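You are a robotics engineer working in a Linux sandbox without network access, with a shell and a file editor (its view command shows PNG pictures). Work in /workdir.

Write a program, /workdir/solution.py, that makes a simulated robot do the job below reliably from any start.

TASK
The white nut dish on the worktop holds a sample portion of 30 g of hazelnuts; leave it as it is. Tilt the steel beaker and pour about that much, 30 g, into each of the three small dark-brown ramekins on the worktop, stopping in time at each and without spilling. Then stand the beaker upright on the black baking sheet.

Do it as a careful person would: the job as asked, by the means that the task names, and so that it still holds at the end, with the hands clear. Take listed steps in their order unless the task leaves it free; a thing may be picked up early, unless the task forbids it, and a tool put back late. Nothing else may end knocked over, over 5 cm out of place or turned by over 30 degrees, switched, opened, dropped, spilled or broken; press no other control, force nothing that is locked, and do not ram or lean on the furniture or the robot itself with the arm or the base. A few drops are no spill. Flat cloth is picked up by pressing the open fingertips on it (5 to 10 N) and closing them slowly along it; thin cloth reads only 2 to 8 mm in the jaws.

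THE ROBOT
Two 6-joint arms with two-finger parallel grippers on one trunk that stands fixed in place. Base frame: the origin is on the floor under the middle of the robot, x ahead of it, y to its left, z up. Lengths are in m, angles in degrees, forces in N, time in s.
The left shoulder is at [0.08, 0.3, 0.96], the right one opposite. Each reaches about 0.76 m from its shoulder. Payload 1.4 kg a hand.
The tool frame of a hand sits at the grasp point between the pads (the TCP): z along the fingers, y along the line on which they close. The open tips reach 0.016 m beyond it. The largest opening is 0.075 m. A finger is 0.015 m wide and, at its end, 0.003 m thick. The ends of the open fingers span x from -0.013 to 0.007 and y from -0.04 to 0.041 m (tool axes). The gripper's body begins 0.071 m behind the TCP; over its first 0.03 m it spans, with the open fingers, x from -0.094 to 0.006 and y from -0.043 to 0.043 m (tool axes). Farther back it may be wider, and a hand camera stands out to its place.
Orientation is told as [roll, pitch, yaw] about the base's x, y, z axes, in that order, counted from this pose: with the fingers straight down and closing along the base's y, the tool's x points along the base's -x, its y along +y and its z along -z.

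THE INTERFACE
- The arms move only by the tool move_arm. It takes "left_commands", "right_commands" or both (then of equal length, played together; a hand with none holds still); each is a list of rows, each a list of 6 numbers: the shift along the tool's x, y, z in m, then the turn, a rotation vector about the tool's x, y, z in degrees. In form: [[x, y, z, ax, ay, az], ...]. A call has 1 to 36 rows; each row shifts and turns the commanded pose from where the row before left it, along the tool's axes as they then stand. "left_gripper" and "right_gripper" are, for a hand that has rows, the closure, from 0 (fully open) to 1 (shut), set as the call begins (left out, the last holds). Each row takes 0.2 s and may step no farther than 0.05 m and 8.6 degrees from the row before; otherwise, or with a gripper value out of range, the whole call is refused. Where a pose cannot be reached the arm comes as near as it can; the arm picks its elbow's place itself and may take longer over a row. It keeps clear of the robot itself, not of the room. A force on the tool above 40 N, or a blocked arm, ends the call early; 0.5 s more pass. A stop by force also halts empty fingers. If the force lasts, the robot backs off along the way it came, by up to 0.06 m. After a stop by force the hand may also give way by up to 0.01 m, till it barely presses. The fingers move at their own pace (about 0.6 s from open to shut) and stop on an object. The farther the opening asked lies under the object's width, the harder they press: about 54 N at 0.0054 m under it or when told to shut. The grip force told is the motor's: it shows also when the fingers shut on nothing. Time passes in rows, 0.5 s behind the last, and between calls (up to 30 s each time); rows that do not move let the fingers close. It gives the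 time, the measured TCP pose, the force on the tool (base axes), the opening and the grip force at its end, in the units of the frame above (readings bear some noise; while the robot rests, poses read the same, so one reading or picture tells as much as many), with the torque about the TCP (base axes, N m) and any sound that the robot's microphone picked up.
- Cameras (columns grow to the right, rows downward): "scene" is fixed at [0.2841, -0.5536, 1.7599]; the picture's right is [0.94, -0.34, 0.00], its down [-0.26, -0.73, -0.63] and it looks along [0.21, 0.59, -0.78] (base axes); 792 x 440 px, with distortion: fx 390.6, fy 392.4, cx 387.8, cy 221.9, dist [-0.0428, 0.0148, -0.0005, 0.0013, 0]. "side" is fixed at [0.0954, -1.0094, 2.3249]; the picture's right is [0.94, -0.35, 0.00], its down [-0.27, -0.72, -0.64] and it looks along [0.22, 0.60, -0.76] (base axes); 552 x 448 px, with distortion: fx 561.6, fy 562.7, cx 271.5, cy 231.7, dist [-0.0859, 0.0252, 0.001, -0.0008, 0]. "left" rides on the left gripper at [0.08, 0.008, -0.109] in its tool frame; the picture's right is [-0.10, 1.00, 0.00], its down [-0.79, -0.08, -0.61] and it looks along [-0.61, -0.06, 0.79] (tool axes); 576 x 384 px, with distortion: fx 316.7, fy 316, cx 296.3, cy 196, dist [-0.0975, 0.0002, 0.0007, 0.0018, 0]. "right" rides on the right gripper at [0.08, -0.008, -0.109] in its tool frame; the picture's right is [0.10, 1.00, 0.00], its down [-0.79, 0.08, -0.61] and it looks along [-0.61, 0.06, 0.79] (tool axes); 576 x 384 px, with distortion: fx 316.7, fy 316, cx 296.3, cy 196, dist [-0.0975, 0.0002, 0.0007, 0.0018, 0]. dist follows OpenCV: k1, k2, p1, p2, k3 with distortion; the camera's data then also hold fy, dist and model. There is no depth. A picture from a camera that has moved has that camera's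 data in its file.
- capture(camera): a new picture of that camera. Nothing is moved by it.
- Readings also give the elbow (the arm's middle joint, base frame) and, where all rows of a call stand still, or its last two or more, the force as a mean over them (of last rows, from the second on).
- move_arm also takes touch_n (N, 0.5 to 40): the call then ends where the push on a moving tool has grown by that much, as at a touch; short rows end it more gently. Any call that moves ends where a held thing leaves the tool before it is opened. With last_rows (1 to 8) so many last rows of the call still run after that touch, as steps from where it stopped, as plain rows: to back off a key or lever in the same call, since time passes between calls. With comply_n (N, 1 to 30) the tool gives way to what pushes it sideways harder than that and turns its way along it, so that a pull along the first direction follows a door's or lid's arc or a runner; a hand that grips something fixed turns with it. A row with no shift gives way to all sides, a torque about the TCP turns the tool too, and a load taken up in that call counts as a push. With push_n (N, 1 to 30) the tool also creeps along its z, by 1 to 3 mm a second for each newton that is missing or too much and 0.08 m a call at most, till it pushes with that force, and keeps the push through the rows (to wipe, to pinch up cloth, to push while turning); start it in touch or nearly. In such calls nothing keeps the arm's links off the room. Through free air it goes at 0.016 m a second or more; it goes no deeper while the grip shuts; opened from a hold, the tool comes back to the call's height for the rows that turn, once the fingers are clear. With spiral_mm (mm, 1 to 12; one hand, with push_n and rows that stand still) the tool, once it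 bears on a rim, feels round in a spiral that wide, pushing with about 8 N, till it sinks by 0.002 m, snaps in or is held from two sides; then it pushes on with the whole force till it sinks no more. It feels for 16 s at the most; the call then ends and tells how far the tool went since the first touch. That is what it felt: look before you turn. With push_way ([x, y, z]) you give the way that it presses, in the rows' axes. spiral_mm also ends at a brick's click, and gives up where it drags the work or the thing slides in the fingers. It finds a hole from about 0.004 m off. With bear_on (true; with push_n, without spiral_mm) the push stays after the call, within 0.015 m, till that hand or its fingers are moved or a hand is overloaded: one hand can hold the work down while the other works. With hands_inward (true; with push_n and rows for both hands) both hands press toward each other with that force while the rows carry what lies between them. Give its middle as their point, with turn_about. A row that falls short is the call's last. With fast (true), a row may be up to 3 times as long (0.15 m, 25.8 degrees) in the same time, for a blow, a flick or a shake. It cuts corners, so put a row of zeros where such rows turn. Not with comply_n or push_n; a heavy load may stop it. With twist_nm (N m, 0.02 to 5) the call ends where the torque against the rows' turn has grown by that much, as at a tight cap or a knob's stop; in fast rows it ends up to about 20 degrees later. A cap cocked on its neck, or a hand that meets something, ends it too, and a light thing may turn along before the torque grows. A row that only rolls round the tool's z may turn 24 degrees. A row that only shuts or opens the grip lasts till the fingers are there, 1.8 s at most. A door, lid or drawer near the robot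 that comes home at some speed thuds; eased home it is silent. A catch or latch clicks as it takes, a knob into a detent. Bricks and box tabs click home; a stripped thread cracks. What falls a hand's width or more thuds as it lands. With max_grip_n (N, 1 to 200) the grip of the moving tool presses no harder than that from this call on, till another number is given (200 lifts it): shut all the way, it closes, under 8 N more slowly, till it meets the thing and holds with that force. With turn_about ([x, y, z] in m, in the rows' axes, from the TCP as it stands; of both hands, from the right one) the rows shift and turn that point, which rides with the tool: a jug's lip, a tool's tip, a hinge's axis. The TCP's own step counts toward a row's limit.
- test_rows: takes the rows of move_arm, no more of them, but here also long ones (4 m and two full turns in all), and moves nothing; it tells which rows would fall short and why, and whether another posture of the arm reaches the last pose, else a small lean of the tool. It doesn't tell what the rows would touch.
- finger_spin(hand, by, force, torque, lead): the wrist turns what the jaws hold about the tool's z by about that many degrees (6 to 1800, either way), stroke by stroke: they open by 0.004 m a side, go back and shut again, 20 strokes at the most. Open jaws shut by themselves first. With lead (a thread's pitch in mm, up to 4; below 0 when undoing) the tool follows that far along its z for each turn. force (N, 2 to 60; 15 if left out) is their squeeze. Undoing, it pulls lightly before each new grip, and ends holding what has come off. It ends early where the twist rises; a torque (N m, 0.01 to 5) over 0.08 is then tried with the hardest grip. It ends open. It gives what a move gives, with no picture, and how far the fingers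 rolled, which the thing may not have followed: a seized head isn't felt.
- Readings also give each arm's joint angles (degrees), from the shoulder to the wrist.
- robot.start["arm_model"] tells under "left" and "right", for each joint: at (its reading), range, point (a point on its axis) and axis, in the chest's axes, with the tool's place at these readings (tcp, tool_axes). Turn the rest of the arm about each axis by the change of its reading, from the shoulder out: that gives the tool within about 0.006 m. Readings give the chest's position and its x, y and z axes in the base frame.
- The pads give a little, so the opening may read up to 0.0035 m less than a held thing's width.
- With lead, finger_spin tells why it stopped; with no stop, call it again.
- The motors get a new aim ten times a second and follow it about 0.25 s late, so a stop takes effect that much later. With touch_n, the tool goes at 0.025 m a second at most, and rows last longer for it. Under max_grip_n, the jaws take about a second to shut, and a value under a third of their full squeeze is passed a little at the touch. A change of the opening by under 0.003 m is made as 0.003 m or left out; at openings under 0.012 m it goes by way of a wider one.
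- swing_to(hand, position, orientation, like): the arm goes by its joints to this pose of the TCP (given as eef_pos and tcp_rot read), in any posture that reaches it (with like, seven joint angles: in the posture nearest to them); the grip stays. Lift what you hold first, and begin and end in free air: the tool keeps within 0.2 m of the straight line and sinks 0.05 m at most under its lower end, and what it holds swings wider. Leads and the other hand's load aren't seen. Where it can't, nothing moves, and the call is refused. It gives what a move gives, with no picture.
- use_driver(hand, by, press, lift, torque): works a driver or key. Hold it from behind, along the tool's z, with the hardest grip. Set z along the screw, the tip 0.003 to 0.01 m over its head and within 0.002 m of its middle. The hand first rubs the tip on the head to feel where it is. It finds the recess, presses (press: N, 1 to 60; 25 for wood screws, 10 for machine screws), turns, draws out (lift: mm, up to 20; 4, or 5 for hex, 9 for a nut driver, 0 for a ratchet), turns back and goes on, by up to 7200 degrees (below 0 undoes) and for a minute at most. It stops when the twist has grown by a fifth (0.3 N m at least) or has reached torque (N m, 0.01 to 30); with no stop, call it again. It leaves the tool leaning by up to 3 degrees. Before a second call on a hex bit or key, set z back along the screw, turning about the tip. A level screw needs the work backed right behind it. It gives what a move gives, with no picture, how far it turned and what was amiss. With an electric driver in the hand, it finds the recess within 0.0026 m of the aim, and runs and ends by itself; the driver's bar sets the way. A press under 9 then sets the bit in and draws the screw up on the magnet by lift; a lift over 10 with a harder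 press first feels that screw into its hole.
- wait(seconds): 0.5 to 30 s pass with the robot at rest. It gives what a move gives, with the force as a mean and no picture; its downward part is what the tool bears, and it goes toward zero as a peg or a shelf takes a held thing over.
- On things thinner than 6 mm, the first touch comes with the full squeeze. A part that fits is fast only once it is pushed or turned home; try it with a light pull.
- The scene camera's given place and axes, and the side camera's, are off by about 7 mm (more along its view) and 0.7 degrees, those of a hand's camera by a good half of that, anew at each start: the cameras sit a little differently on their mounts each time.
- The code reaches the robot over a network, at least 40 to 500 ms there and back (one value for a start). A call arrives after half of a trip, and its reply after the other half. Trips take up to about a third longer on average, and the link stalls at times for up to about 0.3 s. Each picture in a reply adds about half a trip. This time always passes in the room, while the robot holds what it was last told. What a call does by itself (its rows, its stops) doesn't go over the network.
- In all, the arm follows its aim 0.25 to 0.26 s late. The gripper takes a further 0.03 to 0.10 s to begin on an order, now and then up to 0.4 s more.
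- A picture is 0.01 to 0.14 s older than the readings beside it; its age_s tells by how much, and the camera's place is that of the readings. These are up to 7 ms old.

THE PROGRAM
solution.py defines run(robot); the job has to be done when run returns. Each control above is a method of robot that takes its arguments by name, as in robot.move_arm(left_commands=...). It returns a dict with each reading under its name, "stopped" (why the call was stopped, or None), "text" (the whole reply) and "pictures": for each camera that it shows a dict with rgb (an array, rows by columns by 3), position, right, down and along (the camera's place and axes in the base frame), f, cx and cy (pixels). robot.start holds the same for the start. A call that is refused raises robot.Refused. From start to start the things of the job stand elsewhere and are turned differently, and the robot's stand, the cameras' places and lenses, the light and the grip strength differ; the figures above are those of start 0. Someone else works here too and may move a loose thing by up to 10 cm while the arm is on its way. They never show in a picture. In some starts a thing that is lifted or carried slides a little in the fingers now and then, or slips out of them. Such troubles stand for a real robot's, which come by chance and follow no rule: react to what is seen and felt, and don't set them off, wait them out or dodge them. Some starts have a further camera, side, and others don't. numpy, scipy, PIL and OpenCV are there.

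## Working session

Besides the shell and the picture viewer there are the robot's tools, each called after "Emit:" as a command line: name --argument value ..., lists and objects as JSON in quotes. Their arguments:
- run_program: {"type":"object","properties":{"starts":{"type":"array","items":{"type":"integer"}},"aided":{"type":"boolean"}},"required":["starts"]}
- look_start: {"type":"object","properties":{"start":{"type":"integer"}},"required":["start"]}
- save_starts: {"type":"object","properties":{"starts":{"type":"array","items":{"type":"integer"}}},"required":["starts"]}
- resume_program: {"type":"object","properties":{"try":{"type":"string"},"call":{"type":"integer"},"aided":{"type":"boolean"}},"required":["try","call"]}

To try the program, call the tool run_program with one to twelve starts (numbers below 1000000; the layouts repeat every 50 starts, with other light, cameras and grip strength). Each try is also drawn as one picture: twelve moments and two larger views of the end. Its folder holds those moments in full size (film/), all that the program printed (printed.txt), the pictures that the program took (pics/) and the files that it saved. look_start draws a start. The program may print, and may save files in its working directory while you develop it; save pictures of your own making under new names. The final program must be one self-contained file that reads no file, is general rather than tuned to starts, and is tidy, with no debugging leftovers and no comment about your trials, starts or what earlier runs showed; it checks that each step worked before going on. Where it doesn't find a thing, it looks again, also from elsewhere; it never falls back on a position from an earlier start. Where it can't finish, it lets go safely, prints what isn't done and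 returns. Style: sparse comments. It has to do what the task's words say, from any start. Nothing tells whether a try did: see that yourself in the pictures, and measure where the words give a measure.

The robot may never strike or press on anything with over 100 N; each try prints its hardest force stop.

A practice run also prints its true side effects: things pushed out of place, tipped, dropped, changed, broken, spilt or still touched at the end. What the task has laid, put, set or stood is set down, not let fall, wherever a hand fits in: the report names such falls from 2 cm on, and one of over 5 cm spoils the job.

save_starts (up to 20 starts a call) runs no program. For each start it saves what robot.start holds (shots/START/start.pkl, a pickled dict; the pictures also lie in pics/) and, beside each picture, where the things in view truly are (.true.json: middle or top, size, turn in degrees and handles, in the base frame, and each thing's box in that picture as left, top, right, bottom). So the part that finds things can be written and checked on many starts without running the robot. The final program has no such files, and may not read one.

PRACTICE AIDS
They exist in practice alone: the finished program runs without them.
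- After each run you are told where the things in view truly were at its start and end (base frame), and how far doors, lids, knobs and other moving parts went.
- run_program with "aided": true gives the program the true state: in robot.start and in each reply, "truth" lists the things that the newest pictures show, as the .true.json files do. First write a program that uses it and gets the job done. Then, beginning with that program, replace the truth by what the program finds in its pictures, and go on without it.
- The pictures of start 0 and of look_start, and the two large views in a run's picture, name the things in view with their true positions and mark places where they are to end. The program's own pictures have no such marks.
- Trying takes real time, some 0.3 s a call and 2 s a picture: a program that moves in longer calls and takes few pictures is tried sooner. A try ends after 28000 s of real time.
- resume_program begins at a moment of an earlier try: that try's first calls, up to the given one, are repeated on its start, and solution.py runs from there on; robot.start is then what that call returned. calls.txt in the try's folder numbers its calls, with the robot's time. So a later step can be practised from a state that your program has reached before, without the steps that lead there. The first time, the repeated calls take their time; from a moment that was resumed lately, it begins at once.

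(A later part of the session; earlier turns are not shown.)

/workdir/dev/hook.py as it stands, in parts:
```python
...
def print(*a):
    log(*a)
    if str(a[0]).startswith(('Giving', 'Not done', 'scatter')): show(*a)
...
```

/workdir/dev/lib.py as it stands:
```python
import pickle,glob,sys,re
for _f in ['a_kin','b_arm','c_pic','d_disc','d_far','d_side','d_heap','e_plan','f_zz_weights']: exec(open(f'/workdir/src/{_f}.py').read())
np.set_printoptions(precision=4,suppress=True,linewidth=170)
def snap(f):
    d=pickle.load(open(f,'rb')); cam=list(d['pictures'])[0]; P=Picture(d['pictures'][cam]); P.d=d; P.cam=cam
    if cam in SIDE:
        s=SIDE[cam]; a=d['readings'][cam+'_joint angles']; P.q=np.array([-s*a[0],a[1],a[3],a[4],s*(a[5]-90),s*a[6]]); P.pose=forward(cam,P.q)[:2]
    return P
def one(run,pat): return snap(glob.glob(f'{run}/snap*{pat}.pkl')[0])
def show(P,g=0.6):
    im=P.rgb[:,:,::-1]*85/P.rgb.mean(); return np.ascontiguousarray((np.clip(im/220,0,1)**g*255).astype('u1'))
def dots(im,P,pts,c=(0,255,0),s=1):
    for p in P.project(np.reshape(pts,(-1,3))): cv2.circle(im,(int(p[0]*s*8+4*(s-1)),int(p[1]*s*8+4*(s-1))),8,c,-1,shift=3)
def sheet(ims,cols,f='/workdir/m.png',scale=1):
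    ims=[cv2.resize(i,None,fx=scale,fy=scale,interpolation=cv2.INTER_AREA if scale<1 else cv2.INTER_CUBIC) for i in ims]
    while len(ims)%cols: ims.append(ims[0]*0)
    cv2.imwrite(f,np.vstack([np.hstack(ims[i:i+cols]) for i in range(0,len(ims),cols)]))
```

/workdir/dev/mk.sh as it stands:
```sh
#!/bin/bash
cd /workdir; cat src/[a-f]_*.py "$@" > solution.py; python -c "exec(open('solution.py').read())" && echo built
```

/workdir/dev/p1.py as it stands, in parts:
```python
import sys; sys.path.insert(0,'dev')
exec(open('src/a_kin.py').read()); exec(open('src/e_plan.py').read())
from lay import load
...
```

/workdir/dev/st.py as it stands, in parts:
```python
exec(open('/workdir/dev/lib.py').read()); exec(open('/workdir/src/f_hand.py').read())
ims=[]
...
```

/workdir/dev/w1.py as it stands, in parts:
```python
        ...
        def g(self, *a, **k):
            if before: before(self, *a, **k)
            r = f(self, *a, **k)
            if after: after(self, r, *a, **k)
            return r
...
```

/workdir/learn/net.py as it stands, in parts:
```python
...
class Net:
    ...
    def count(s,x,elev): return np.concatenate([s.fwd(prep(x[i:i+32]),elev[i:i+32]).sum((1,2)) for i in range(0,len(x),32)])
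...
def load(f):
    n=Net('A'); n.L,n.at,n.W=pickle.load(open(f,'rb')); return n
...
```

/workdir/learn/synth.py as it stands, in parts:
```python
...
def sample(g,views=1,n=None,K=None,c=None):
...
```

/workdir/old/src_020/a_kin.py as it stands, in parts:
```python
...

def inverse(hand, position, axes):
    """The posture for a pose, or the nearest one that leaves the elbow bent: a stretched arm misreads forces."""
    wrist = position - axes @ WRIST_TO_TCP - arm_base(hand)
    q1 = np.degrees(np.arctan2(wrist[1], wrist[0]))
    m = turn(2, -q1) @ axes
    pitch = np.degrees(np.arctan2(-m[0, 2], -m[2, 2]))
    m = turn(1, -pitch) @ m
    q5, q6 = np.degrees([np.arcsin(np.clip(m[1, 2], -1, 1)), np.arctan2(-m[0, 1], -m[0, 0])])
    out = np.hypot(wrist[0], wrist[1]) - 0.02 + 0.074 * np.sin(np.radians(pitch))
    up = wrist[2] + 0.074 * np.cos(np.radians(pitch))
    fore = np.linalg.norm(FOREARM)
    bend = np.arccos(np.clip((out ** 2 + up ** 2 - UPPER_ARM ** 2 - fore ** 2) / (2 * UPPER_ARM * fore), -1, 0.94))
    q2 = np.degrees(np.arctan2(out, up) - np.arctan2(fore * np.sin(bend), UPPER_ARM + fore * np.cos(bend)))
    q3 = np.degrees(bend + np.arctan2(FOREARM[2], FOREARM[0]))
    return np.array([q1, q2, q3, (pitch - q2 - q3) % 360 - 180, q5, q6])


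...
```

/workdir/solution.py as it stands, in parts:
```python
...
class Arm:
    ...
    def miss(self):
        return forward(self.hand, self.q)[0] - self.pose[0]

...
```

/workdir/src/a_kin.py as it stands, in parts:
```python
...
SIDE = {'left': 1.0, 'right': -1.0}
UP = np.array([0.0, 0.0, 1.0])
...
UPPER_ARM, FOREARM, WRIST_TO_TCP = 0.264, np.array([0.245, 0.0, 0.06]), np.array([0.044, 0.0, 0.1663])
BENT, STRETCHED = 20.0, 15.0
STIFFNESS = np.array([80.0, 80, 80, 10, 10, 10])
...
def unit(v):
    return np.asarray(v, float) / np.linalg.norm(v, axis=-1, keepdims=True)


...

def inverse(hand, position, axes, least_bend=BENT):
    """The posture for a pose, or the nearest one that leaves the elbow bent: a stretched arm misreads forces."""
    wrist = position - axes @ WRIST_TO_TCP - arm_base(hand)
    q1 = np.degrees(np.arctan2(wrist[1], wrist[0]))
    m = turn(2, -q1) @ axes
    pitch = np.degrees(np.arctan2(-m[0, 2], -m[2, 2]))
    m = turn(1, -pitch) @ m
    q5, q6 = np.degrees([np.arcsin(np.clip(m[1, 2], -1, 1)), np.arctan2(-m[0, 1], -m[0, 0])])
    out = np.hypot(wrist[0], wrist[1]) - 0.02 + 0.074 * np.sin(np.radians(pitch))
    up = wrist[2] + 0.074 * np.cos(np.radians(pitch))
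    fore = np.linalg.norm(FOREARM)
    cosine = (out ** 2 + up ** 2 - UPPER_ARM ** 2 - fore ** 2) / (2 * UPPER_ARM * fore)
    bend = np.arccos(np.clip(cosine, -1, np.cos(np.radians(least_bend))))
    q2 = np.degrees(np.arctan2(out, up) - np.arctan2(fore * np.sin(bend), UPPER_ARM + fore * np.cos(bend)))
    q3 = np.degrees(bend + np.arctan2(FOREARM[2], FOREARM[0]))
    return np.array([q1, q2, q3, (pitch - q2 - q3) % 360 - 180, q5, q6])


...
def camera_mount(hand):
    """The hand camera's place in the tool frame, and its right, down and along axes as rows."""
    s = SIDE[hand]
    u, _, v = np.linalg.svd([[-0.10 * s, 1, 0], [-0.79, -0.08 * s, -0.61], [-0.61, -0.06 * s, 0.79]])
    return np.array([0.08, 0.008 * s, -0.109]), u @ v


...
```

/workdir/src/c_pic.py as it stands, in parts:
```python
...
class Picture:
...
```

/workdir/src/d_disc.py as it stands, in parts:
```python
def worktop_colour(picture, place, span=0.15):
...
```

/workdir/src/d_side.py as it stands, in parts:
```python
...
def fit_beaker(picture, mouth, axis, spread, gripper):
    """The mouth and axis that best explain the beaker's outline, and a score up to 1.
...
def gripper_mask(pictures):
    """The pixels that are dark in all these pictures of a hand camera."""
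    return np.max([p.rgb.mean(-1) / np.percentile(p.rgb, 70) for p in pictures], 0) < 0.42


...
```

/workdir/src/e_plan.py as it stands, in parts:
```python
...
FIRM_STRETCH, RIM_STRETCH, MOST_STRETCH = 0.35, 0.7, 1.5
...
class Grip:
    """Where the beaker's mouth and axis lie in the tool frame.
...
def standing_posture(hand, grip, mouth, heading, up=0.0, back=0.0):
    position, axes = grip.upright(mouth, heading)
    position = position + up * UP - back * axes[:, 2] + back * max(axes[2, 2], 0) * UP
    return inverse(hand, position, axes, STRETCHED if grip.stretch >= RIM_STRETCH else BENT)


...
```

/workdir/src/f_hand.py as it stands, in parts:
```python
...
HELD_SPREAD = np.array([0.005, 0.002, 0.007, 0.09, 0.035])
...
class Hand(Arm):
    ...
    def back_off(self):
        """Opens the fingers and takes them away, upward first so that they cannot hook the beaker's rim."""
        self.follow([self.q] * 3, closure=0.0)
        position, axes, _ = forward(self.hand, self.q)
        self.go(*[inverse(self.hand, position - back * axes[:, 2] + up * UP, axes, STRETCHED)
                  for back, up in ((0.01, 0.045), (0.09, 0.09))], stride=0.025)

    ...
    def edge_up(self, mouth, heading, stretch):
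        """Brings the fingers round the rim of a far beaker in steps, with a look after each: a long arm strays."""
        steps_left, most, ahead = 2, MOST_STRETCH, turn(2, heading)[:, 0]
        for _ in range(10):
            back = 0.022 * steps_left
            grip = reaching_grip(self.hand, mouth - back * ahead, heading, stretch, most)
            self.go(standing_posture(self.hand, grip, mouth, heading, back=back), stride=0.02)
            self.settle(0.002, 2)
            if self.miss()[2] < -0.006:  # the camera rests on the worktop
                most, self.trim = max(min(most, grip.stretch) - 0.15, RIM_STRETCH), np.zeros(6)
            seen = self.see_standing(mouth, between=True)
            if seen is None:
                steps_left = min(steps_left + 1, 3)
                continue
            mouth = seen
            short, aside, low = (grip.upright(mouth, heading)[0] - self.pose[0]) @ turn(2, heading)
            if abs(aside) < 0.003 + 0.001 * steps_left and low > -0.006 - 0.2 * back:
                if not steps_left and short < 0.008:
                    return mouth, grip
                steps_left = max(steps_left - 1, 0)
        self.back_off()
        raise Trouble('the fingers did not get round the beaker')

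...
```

```bash
cd /workdir; python - <<'E'
def sub(f,a,b):
    s=open(f).read(); assert s.count(a)==1,(f,a,s.count(a)); open(f,'w').write(s.replace(a,b))
p='src/a_kin.py'
sub(p,'BENT, STRETCHED = 20.0, 15.0','LEAST_BEND = 20.0')
sub(p,'def inverse(hand, position, axes, least_bend=BENT):','def inverse(hand, position, axes):')
sub(p,'np.radians(least_bend)','np.radians(LEAST_BEND)')
p='src/e_plan.py'
sub(p,'''    position = position + up * UP - back * axes[:, 2] + back * max(axes[2, 2], 0) * UP
    return inverse(hand, position, axes, STRETCHED if grip.stretch >= RIM_STRETCH else BENT)''','''    return inverse(hand, position - back * axes[:, 2] + (up + back * max(axes[2, 2], 0)) * UP, axes)''')
p='src/f_hand.py'
sub(p,'up * UP, axes, STRETCHED)','up * UP, axes)')
sub(p,'mouth - back * ahead, heading','mouth + (0.004 - back) * ahead, heading')
sub(p,'''            if self.miss()[2] < -0.006:  # the camera rests on the worktop
                most, self.trim = max(min(most, grip.stretch) - 0.15, RIM_STRETCH), np.zeros(6)''','''            if self.miss()[2] < -0.007 and grip.pitch < 1:  # the camera rests on the worktop
                most, self.trim = grip.stretch - 0.15, np.zeros(6)''')
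E
grep -n "BENT\|STRETCHED" src/*.py dev/scatter.py; cat dev/scatter.py; dev/mk.sh; timeout 500 python -u dev/smoke.py 021_start19 60 2>&1 | tail -3; wc solution.py
```

```text
def scatter_all(robot, places):
    """practice only: empties the ramekins one by one with the left hand, to count what they held"""
    h = 'left'; A = Arm(robot, h); A.take(robot.last); A.restart()
    places = [np.array(p[:2]) for p in places]; x = min(p[0] for p in places) + 0.07
    order = sorted(range(len(places)), key=lambda k: np.hypot(*(places[k] - [.06, .3])))
    for n, k in enumerate(order):
        rim = at_height(places[k], TOP + RAMEKIN_HEIGHT)
        A.load = 0; A.go(READY, looking_posture(h, None, rim, 24), closure=0.55); robot.tag = 'grab%d' % k
        r = find_rim(A.picture(), rim, RAMEKIN_RADIUS)
        if r is None: print('scatter: not found', k); continue
        rim = r.place; hd = bearing(h, rim)
        for pitch in (45, 40, 35, 30):
            R = hand_axes(hd, pitch); wall = rim + 0.04 * R[:, 1] - 0.008 * UP
            if joint_room(inverse(h, wall + .04 * UP, R)) > 0: break
        A.go(inverse(h, wall + .1 * UP, R), inverse(h, wall + .04 * UP, R)); A.settle(); A.go(inverse(h, wall, R), stride=.015); A.follow([A.q] * 3, closure=1.0)
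        A.load = .15; held = A.opening
        try:
            A.go(inverse(h, wall + .14 * UP - .04 * R[:, 2], R), stride=.03)
            def at(y, p, roll, z=1.13): return inverse(h, np.array([x, y, z]), hand_axes(bearing(h, [x, y]), p, -roll))
            if n:
                y0 = (0.60, 0.26)[n - 1]
                A.go(at(y0, pitch - 15, 0), at(y0, pitch - 25, 45))
                A.go(at(y0 - .05, pitch - 32, 75), at(y0 - .13, pitch - 45, 110), at(y0 - .16, -17, 116), stride=.02, angle=6); A.follow([A.q] * 4)
                A.go(at(y0 - .16, 10, 0, 1.2))
            A.go(inverse(h, np.array([.06, .72, 1.14]), hand_axes(90, 40)))
            A.go(np.array([90, 20, 40, -55, 0, 0.])); A.go(np.array([90, 20, 70, 50, 0, 0.])); A.follow([A.q] * 3, closure=0.0)
            if n:
                A.load = 0; t = np.array([x, y0 - .13, TOP]); eye, cam = camera_mount(h)
                for p in (110, 100, 90, 80, 70):
                    R = hand_axes(bearing(h, t), p); q = inverse(h, t - R @ (eye + .33 * unit(np.array([0, -.25, 1]) @ cam)), R)
                    if joint_room(q) > 0: break
                A.go(q); robot.tag = 'count%d' % k; robot.extra = t; A.picture()
        except Trouble as e: print('scatter', k, e)
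        if not .001 < held < .02: print('scatter: bad grip', k, held)
built
  File "/workdir/dev/smoke.py", line 16, in reply
    q=S['inverse'](h,p,A,5); g=S['SIDE'][h]; s.st[h+'_joint angles']=[-g*q[0],q[1],0,q[2],q[3],90+g*q[4],g*q[5]]
TypeError: inverse() takes 3 positional arguments but 4 were given
 1477  7211 88174 solution.py
```

```bash
cd /workdir; sed -i "s/q=S\['inverse'\](h,p,A,5);/S['LEAST_BEND']=5; q=S['inverse'](h,p,A); S['LEAST_BEND']=20;/" dev/smoke.py; dev/mk.sh; timeout 500 python -u dev/smoke.py 021_start19 60 2>&1 | tail -3
```

```text
built
smoke: enough
```

Emit:
run_program --starts '[33,34,35,36]'

```text
start 33: the program ran to its end; ended at 199 s after 104 calls; force stops 0; side effects: spilled 7 ml or g; something was spilt; picture: runs/026_start33/film.png
truly, at the start (base frame, m): steel beaker middle [0.708, -0.161, 0.983], turned -134.0 degrees; ramekin middle [0.492, -0.127, 0.941], turned -144.0 degrees; ramekin middle [0.498, 0.122, 0.941], turned -66.0 degrees; ramekin middle [0.667, -0.037, 0.941], turned 10.0 degrees; small baking sheet middle [0.567, -0.355, 0.929], turned -159.0 degrees; front right hob knob middle [0.441, 0.61, 0.805], turned to -0.0 degrees (shut 0.0, open 240.0); food box cupboard drawer middle [0.65, -0.315, 0.793], slid to 0.0 (shut 0.0, open 0.41); bowl cupboard drawer middle [0.649, 0.2, 0.792], slid to 0.0 (shut 0.0, open 0.41); back right hob knob middle [0.441, 0.685, 0.805], turned to -0.0 degrees (shut 0.0, open 240.0)
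truly, at the end (base frame, m): steel beaker middle [0.582, -0.354, 0.987], turned -160.0 degrees; ramekin middle [0.492, -0.127, 0.941], turned -144.0 degrees; ramekin middle [0.498, 0.122, 0.941], turned -66.0 degrees; ramekin middle [0.667, -0.037, 0.941], turned 10.0 degrees; small baking sheet middle [0.567, -0.355, 0.929], turned -159.0 degrees; front right hob knob middle [0.441, 0.61, 0.805], turned to -0.0 degrees (shut 0.0, open 240.0); back right hob knob middle [0.441, 0.685, 0.805], turned to -0.0 degrees (shut 0.0, open 240.0)
truly, parts that move: front right hob knob turns from 0 (shut) to 240 (open) degrees: -0 at the start, -0 to -0 on the way, -0 at the end; food box cupboard drawer slides from 0 (shut) to 410 (open) mm: 0 at the start, 0 to 0 on the way, 0 at the end; bowl cupboard drawer slides from 0 (shut) to 410 (open) mm: 0 at the start, 0 to 0 on the way, 0 at the end; back right hob knob turns from 0 (shut) to 240 (open) degrees: -0 at the start, -0 to -0 on the way, -0 at the end; switch turns from 0 (shut) to 14 (open) degrees: 0 at the start, 0 to 0 on the way, 0 at the end; lid turns from 0 (shut) to 82 (open) degrees: -0 at the start, -0 to -0 on the way, -0 at the end
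Estimated portions: 28 g, 28 g, 36 g

start 34: the program ran to its end; ended at 206 s after 99 calls; force stops 0; side effects: none; picture: runs/026_start34/film.png
truly, at the start (base frame, m): steel beaker middle [0.74, -0.139, 0.983], turned -125.0 degrees; ramekin middle [0.474, -0.023, 0.941], turned 69.0 degrees; ramekin middle [0.481, 0.16, 0.941], turned -162.0 degrees; ramekin middle [0.626, 0.048, 0.941], turned 34.0 degrees; small baking sheet middle [0.644, -0.377, 0.93], turned -2.0 degrees; food box cupboard drawer middle [0.65, -0.265, 0.793], slid to 0.0 (shut 0.0, open 0.41); bowl cupboard drawer middle [0.649, 0.25, 0.792], slid to 0.0 (shut 0.0, open 0.41)
truly, at the end (base frame, m): steel beaker middle [0.653, -0.384, 0.988], turned -149.0 degrees; ramekin middle [0.474, -0.023, 0.941], turned 69.0 degrees; ramekin middle [0.481, 0.16, 0.941], turned -162.0 degrees; ramekin middle [0.626, 0.048, 0.941], turned 34.0 degrees; small baking sheet middle [0.644, -0.377, 0.93], turned -2.0 degrees
truly, parts that move: food box cupboard drawer slides from 0 (shut) to 410 (open) mm: 0 at the start, 0 to 0 on the way, 0 at the end; bowl cupboard drawer slides from 0 (shut) to 410 (open) mm: 0 at the start, 0 to 0 on the way, 0 at the end; switch turns from 0 (shut) to 14 (open) degrees: 0 at the start, 0 to 0 on the way, 0 at the end; lid turns from 0 (shut) to 82 (open) degrees: -0 at the start, -0 to -0 on the way, -0 at the end
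Estimated portions: 28 g, 30 g, 27 g

start 35: the program ran to its end; ended at 355 s after 175 calls; force stops 0; side effects: none; picture: runs/026_start35/film.png
truly, at the start (base frame, m): steel beaker middle [0.72, -0.077, 0.983], turned -23.0 degrees; ramekin middle [0.51, -0.014, 0.941], turned 87.0 degrees; ramekin middle [0.519, 0.211, 0.941], turned -54.0 degrees; ramekin middle [0.679, 0.107, 0.941], turned -156.0 degrees; small baking sheet middle [0.624, -0.342, 0.929], turned -11.0 degrees; food box cupboard drawer middle [0.7, -0.265, 0.793], slid to 0.0 (shut 0.0, open 0.41); bowl cupboard drawer middle [0.699, 0.25, 0.792], slid to 0.0 (shut 0.0, open 0.41)
truly, at the end (base frame, m): steel beaker middle [0.636, -0.35, 0.987], turned -72.0 degrees; ramekin middle [0.51, -0.014, 0.941], turned 87.0 degrees; ramekin middle [0.519, 0.211, 0.941], turned -54.0 degrees; ramekin middle [0.679, 0.107, 0.941], turned -156.0 degrees; small baking sheet middle [0.624, -0.342, 0.929], turned -11.0 degrees
truly, parts that move: food box cupboard drawer slides from 0 (shut) to 410 (open) mm: 0 at the start, 0 to 0 on the way, 0 at the end; bowl cupboard drawer slides from 0 (shut) to 410 (open) mm: 0 at the start, 0 to 0 on the way, 0 at the end; switch turns from 0 (shut) to 14 (open) degrees: 0 at the start, 0 to 0 on the way, 0 at the end; lid turns from 0 (shut) to 82 (open) degrees: -0 at the start, -0 to -0 on the way, -0 at the end
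Looking again: the right arm was stopped: stopped in row 6 (right hand): the held thing left the tool; the commanded pose is now the measured one.
Estimated portions: 27 g, 31 g, 29 g

start 36: the program ran to its end; ended at 321 s after 162 calls; force stops 0; side effects: spilled 5 ml or g; something was spilt; picture: runs/026_start36/film.png
truly, at the start (base frame, m): steel beaker middle [0.725, -0.059, 0.983], turned -136.0 degrees; ramekin middle [0.551, 0.067, 0.941], turned -151.0 degrees; ramekin middle [0.481, 0.27, 0.941], turned 106.0 degrees; ramekin middle [0.678, 0.152, 0.941], turned -175.0 degrees; small baking sheet middle [0.563, -0.31, 0.93], turned -102.0 degrees; bowl cupboard drawer middle [0.649, 0.3, 0.792], slid to 0.0 (shut 0.0, open 0.41); food box cupboard drawer middle [0.65, -0.215, 0.793], slid to 0.0 (shut 0.0, open 0.41)
truly, at the end (base frame, m): steel beaker middle [0.567, -0.305, 0.988], turned -165.0 degrees; ramekin middle [0.551, 0.067, 0.941], turned -151.0 degrees; ramekin middle [0.492, 0.273, 0.941], turned 94.0 degrees; ramekin middle [0.678, 0.152, 0.941], turned -175.0 degrees; small baking sheet middle [0.563, -0.31, 0.93], turned -102.0 degrees
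truly, parts that move: bowl cupboard drawer slides from 0 (shut) to 410 (open) mm: 0 at the start, 0 to 0 on the way, -0 at the end; food box cupboard drawer slides from 0 (shut) to 410 (open) mm: 0 at the start, 0 to 0 on the way, 0 at the end; switch turns from 0 (shut) to 14 (open) degrees: 0 at the start, 0 to 0 on the way, 0 at the end; lid turns from 0 (shut) to 82 (open) degrees: -0 at the start, -0 to -0 on the way, -0 at the end
Estimated portions: 30 g, 30 g, 30 g
```

View /workdir/runs/026_start33/film.png

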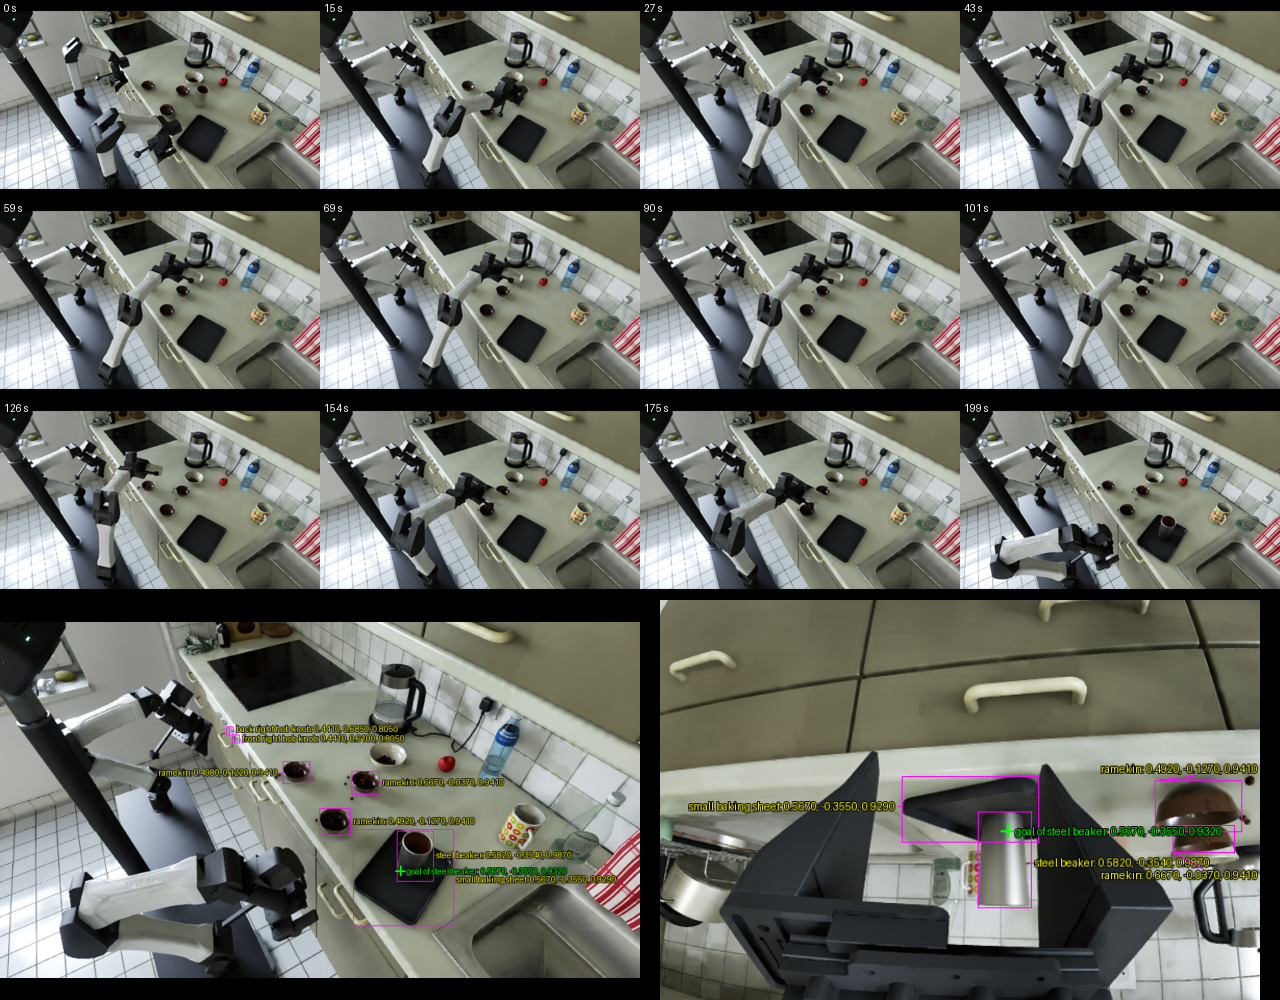

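```bash
cd /workdir; ls runs/026_start33 runs/026_start33/pics | tr '\n' ' '; cat runs/026_start33/pics/$(ls runs/026_start33/pics | grep json | sed -n 8p) | head -c 900; echo; grep -l "spil" runs/0[12]*/* 2>/dev/null | head -20
```

```text
runs/026_start33: calls.txt film film.png pics printed.txt solution.py  runs/026_start33/pics: 000_left.json 000_left.png 000_right.json 000_right.png 000_scene.json 000_scene.png 000_side.json 000_side.png 003_scene.json 003_scene.png 004_side.json 004_side.png 008_right.json 008_right.png 011_right.json 011_right.png 021_right.json 021_right.png 024_right.json 024_right.png 027_right.json 027_right.png 030_right.json 030_right.png 033_right.json 033_right.png 036_right.json 036_right.png 039_right.json 039_right.png 042_right.json 042_right.png 045_right.json 045_right.png 048_right.json 048_right.png 051_right.json 051_right.png 053_right.json 053_right.png 054_right.json 054_right.png 057_right.json 057_right.png 060_right.json 060_right.png 061_right.json 061_right.png 062_right.json 062_right.png 065_right.json 065_right.png 066_right.json 066_right.png 069_right.json 069_right.png 071_right.json 071_right.png 074_right.json 074_right.png 076_right.json 076_right.png 079_right.json 079_right.png 080_right.json 080_right.png 081_right.json 081_right.png 083_right.json 083_right.png 084_right.json 084_right.png 086_right.json 086_right.png 088_right.json 088_right.png 091_right.json 091_right.png 093_right.json 093_right.png 096_right.json 096_right.png 098_right.json 098_right.png 101_right.json 101_right.png 103_right.json 103_right.png 106_right.json 106_right.png 108_right.json 108_right.png 109_right.json 109_right.png 110_right.json 110_right.png 113_right.json 113_right.png 114_right.json 114_right.png 115_right.json 115_right.png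 117_right.json 117_right.png 119_right.json 119_right.png 126_right.json 126_right.png 130_right.json 130_right.png {"position": [0.5413, -0.2019, 0.9818], "right": [-0.2433, 0.9658, -0.0896], "down": [-0.318, 0.0078, 0.948], "along": [0.9163, 0.2591, 0.3052], "f": 316.7, "cx": 296.3, "cy": 196.0, "fy": 316.0, "dist": [-0.0975, 0.0002, 0.0007, 0.0018, 0], "model": "radial", "age_s": 0.014}
runs/010_start0/snap_013_left_100.pkl
runs/010_start0/snap_022_left_104-1.pkl
runs/010_start0/snap_023_left_away.pkl
runs/013_start3/snap_006_right_at.pkl
runs/014_start3/snap_021_right_grab.pkl
runs/015_start10/snap_003_right_look.pkl
runs/015_start17/snap_028_right_Fb.pkl
runs/015_start20/snap_011_right_t90.pkl
runs/015_start25/snap_008_right_Ec.pkl
runs/015_start28/snap_026_right_Fc.pkl
runs/015_start6/snap_023_right_Fa.pkl
runs/015_start7/snap_003_right_look.pkl
runs/015_start7/snap_008_right_Ec.pkl
runs/016_start16/snap_013_right_0_t102.0.pkl
runs/016_start16/snap_022_right_1_t101.5.pkl
runs/016_start25/snap_041_right_2_t102.5.pkl
runs/016_start6/snap_024_right_1_t104.5.pkl
runs/016_start6/snap_045_right_2_t108.0.pkl
runs/016_start7/snap_041_right_2_empty.pkl
runs/017_start10/snap_002_right_look.pkl
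```

```bash
cd /workdir; cat > dev/mont.py <<'E'
import cv2,glob,sys,numpy as np,json
run,lo,hi=sys.argv[1],int(sys.argv[2]),int(sys.argv[3]); sc=float(sys.argv[4]) if len(sys.argv)>4 else .55; cols=int(sys.argv[5]) if len(sys.argv)>5 else 4
ims=[]
for f in sorted(glob.glob(f'/workdir/runs/{run}/pics/*.png')):
    n=int(f.split('/')[-1][:3])
    if lo<=n<=hi and ('left' in f[-10:] or 'right' in f[-10:]):
        i=cv2.imread(f).astype('f4'); i=(np.clip(i*85/i.mean()/220,0,1)**.6*255).astype('u1'); i=cv2.resize(i,None,fx=sc,fy=sc,interpolation=cv2.INTER_AREA)
        cv2.putText(i,str(n),(3,14),0,.5,(0,255,255),1); ims.append(i)
while len(ims)%cols: ims.append(ims[0]*0)
cv2.imwrite('/workdir/m.png',np.vstack([np.hstack(ims[i:i+cols]) for i in range(0,len(ims),cols)]))
E
python dev/mont.py 026_start33 30 66
```

```text
(no output)
```

View /workdir/m.png

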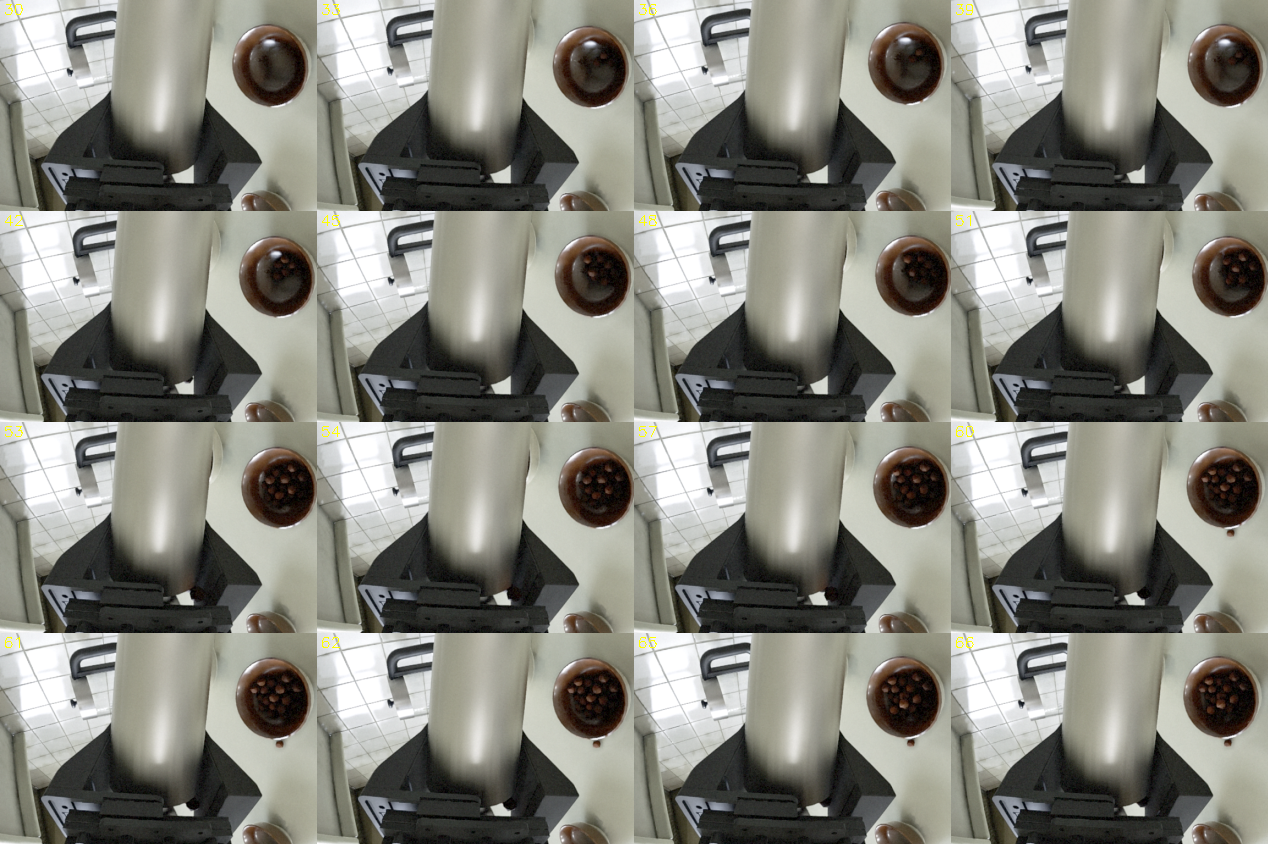

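```bash
cd /workdir; cat > dev/gripof.py <<'E'
exec(open('/workdir/dev/lib.py').read())
import json
def pic(f):
    d=json.load(open(f[:-3]+'json')); d['rgb']=cv2.imread(f)[:,:,::-1]; P=Picture(d); h=f.split('_')[-1][:-4]; P.cam=h
    if h in SIDE:
        eye,cam=camera_mount(h); u,_,v=np.linalg.svd(P.axes.T@cam); A=u@v; P.pose=(P.eye-A@eye,A)
    return P
if __name__=='__main__' and len(sys.argv)>1:
  run=sys.argv[1]; step=int(sys.argv[2]); 
  for h in 'right','left':
    fs=sorted(glob.glob(f'/workdir/runs/{run}/pics/*_{h}.png'))
    if len(fs)<4: continue
    G=gripper_mask([pic(f) for f in fs[:3]]); g=Grip(0)
    for f in fs[3::step]:
        P=pic(f); p,A=P.pose; m,a,s=fit_beaker(P,p+A@g.mouth,A@g.axis,HELD_SPREAD*1.5,G); g2=Grip(0); g2.mouth=A.T@(m-p); g2.axis=unit(A.T@a*[1,0,1])
        print(f[-13:-4],'s%.2f'%s,'d%.0f sw%.0f'%(1000*g2.depth,g2.swing),'mouth',(g2.mouth*1000).round(),'pitch %.0f'%(-np.degrees(np.arcsin(A[2,2]))),'tcp',(1000*p).round())
E
python dev/gripof.py 026_start33 6; python dev/gripof.py 026_start34 10;  python dev/gripof.py 026_start36 5
```

```text
Traceback (most recent call last):
  File "/workdir/dev/gripof.py", line 15, in <module>
    P=pic(f); p,A=P.pose; m,a,s=fit_beaker(P,p+A@g.mouth,A@g.axis,HELD_SPREAD*1.5,G); g2=Grip(0); g2.mouth=A.T@(m-p); g2.axis=unit(A.T@a*[1,0,1])
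                                                                  ^^^^^^^^^^^
NameError: name 'HELD_SPREAD' is not defined
Traceback (most recent call last):
  File "/workdir/dev/gripof.py", line 15, in <module>
    P=pic(f); p,A=P.pose; m,a,s=fit_beaker(P,p+A@g.mouth,A@g.axis,HELD_SPREAD*1.5,G); g2=Grip(0); g2.mouth=A.T@(m-p); g2.axis=unit(A.T@a*[1,0,1])
                                                                  ^^^^^^^^^^^
NameError: name 'HELD_SPREAD' is not defined
Traceback (most recent call last):
  File "/workdir/dev/gripof.py", line 15, in <module>
    P=pic(f); p,A=P.pose; m,a,s=fit_beaker(P,p+A@g.mouth,A@g.axis,HELD_SPREAD*1.5,G); g2=Grip(0); g2.mouth=A.T@(m-p); g2.axis=unit(A.T@a*[1,0,1])
                                                                  ^^^^^^^^^^^
NameError: name 'HELD_SPREAD' is not defined
```

View /workdir/runs/026_start36/film.png

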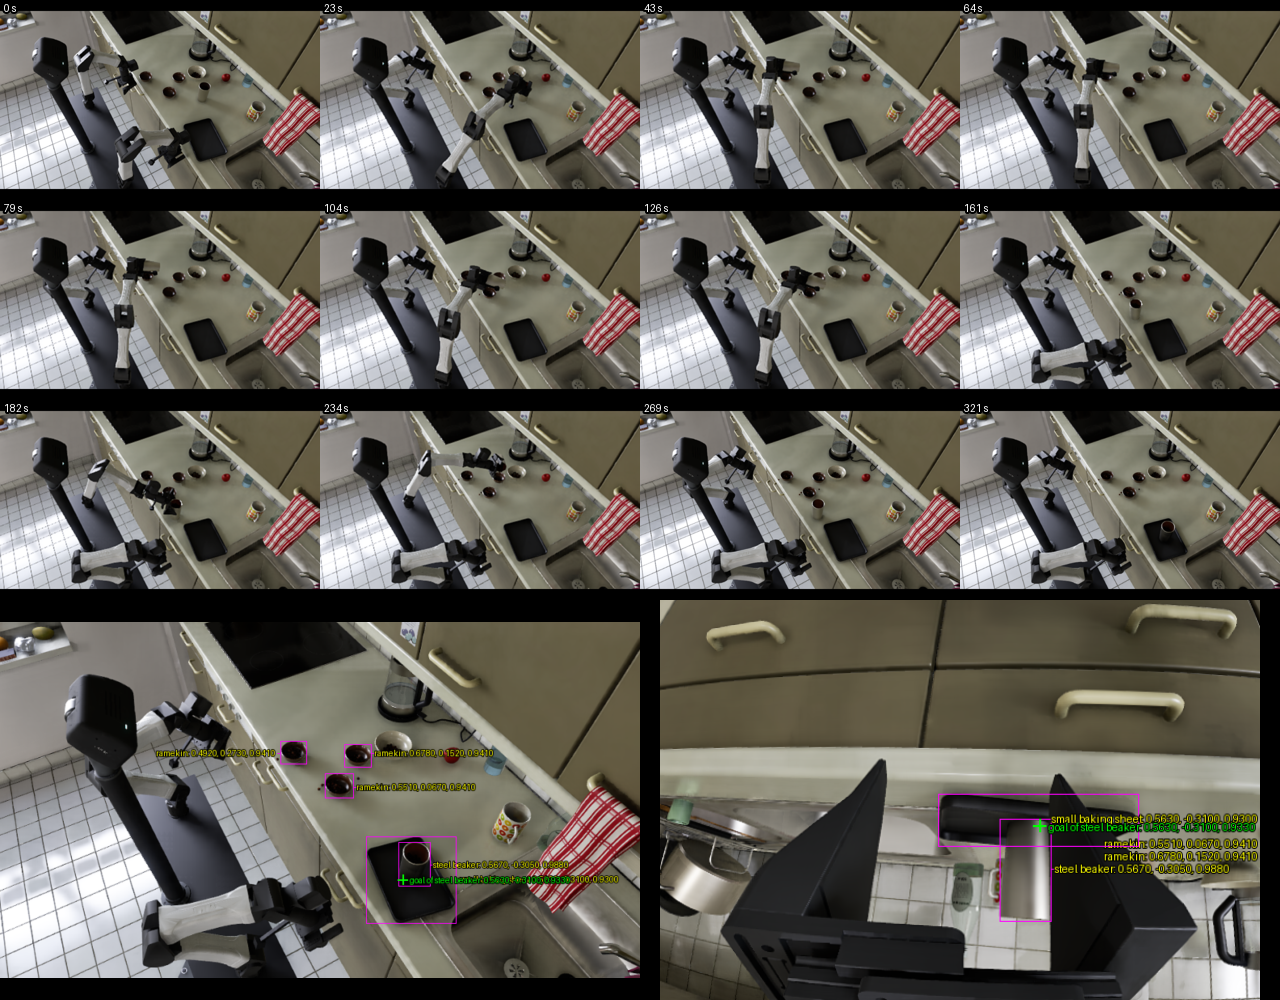

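```bash
cd /workdir; sed -i 's/^import json$/import json; HELD_SPREAD=np.array([0.005, 0.002, 0.007, 0.09, 0.035])/' dev/gripof.py; python dev/gripof.py 026_start33 8; echo; python dev/gripof.py 026_start34 12; echo; python dev/gripof.py 026_start36 6; python dev/mont.py 026_start36 20 125 .42 5
```

```text
021_right s0.78 d40 sw-6 mouth [-39.  -5. -12.] pitch 21 tcp [ 721. -162. 1075.]
045_right s0.84 d38 sw-7 mouth [-37.  -2. -12.] pitch 28 tcp [ 677.  -31. 1094.]
062_right s0.85 d39 sw-4 mouth [-37.  -5. -13.] pitch 28 tcp [ 675.  -33. 1092.]
080_right s0.85 d36 sw-9 mouth [-35.  -2.  -9.] pitch 28 tcp [ 506.  127. 1093.]
096_right s0.84 d34 sw-4 mouth [-31.  -4. -14.] pitch 28 tcp [ 499. -125. 1091.]
113_right s0.84 d35 sw-4 mouth [-32.  -4. -15.] pitch 28 tcp [ 501. -126. 1091.]

021_right s0.81 d40 sw-0 mouth [-37.  -1. -15.] pitch 20 tcp [ 722. -148. 1073.]
055_right s0.90 d36 sw-6 mouth [-34.  -1. -11.] pitch 26 tcp [ 626.   41. 1098.]
082_right s0.92 d35 sw-2 mouth [-31.  -3. -17.] pitch 28 tcp [ 482.  158. 1101.]
106_right s0.91 d35 sw-2 mouth [-31.  -3. -17.] pitch 28 tcp [ 476.  -27. 1099.]

019_right s0.87 d28 sw-5 mouth [-25.   2. -12.] pitch 14 tcp [ 716.  -64. 1084.]
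036_right s0.93 d23 sw-8 mouth [-21.   0. -13.] pitch 24 tcp [ 472.  255. 1071.]
053_right s0.94 d23 sw-8 mouth [-21.   0. -13.] pitch 21 tcp [ 478.  251. 1085.]
068_right s0.89 d27 sw-10 mouth [-26.   2. -10.] pitch 29 tcp [ 547.   67. 1082.]
082_right s0.91 d26 sw-10 mouth [-25.   2. -10.] pitch 29 tcp [ 546.   66. 1081.]
173_right s0.74 d44 sw14 mouth [-36.  -0. -26.] pitch 19 tcp [ 459. -108. 1014.]
/120_left s0.86 d45 sw-4 mouth [-44.  -2.  -9.] pitch 21 tcp [ 505.  -85. 1070.]
/135_left s0.99 d43 sw-3 mouth [-42.  -2. -10.] pitch 27 tcp [ 680.  154. 1082.]
/149_left s1.00 d44 sw-4 mouth [-43.  -2.  -9.] pitch 27 tcp [ 680.  156. 1086.]
```

View /workdir/m.png

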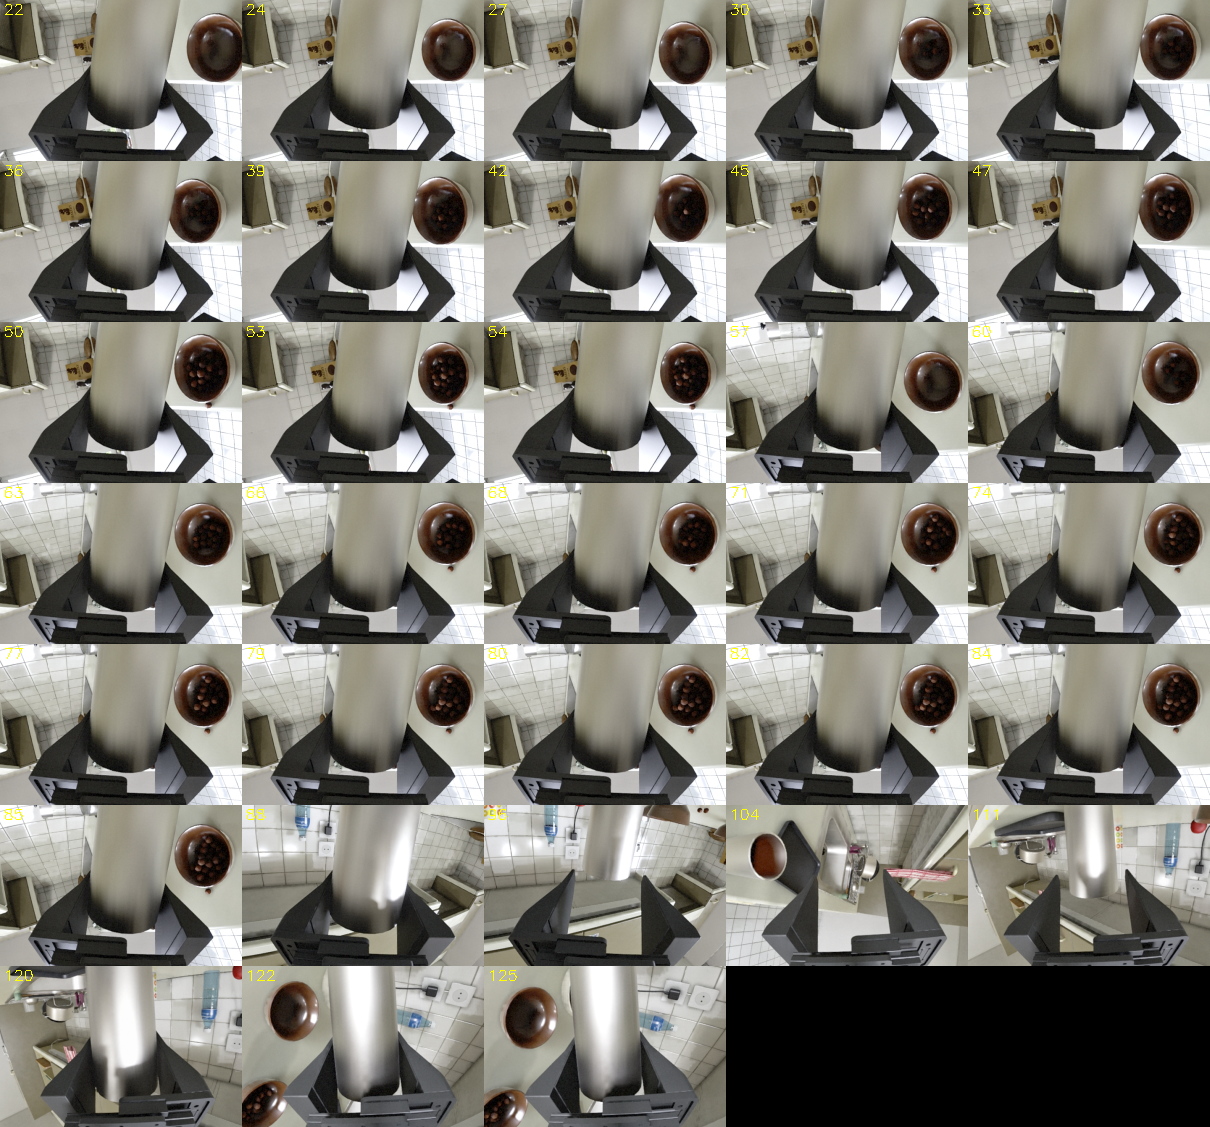

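```bash
cd /workdir; cat > dev/fing.py <<'E'
import sys; sys.argv=sys.argv[:1]; exec(open('/workdir/dev/gripof.py').read())
P=pic('/workdir/runs/026_start33/pics/000_right.png'); p,A=P.pose; ims=[]
for f in ['026_start33/pics/008_right','026_start36/pics/104_left']:
  P=pic('/workdir/runs/%s.png'%f); p,A=P.pose
  for y in (-.0375,.0375):
    x,z=np.meshgrid(np.arange(-.08,.03,.0003),np.arange(.03,-.075,-.0003))
    im=np.nan_to_num(P.sample(p+np.stack([x,0*x+y,z],-1)@A.T))[:,:,::-1]; im=np.ascontiguousarray((np.clip(im/160,0,1)**.5*255).astype('u1'))
    for k in range(-80,30,10): im[::3,int((k+80)/.3)]=(0,255,0) if k else (0,0,255)
    for k in range(-70,31,10): im[int((30-k)/.3),::3]=(0,255,0) if k else (0,0,255)
    ims.append(im)
sheet(ims,4,scale=.9)
E
python dev/fing.py
```

```text
(no output)
```

View /workdir/m.png

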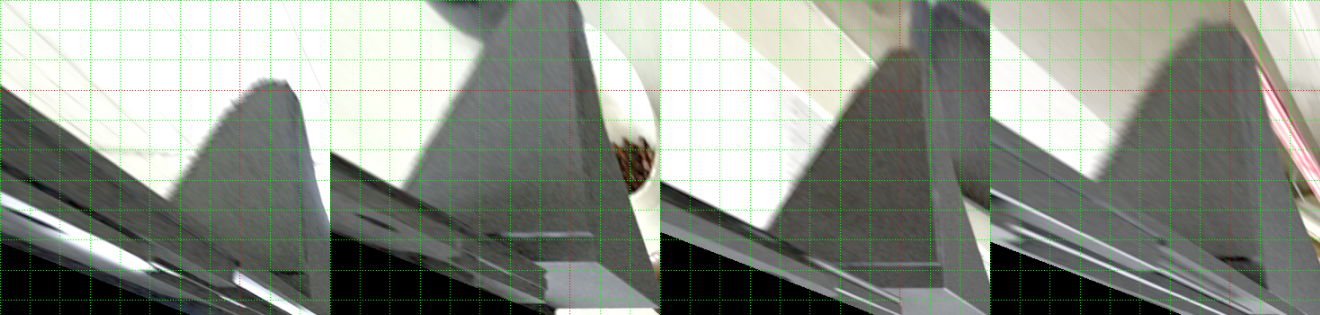

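```bash
cd /workdir; cat > dev/loose.py <<'E'
exec(open('/workdir/dev/lib.py').read())
import os
ims=[]
for run in [r for p in sys.argv[1:] for r in sorted(glob.glob('/workdir/runs/'+p))]:
    last={}
    for f in sorted(glob.glob(run+'/snap*')):
        m=re.search(r'_(left|right)_(\d)_t',f)
        if m: last[m[2]]=f
    for k,f in sorted(last.items()):
        P=snap(f); e=P.d.get('extra'); 
        if e is None: continue
        p,A=P.pose; fw=unit(A[:,2]*[1,1,0]); u,v=np.meshgrid(np.linspace(-.085,.085,104),np.linspace(.075,-.095,104))
        im=P.sample(np.array(e)-.02*UP+v[...,None]*fw+u[...,None]*np.cross(fw,UP)); im=np.nan_to_num(im/worktop_colour(P,e))[:,:,::-1]
        im=np.ascontiguousarray((np.clip(im/1.3,0,1)**.6*255).astype('u1')); g=P.d.get('grip'); t=''
        if g is not None:
            m,a=g; uu=np.array([-a[2],0,a[0]]); q=m+.015*uu; t='%.0f'%(1000*(-.018+.63*q[2]-q[0]))
        cv2.putText(im,run[-11:].split('/')[-1].replace('_start',':')+P.cam[0],(1,9),0,.33,(0,0,255),1); cv2.putText(im,t,(80,100),0,.4,(0,255,0),1); ims.append(im)
sheet(ims,12)
E
python dev/loose.py '017_*' '019_*' '020_*' '021_*'
```

```text
(no output)
```

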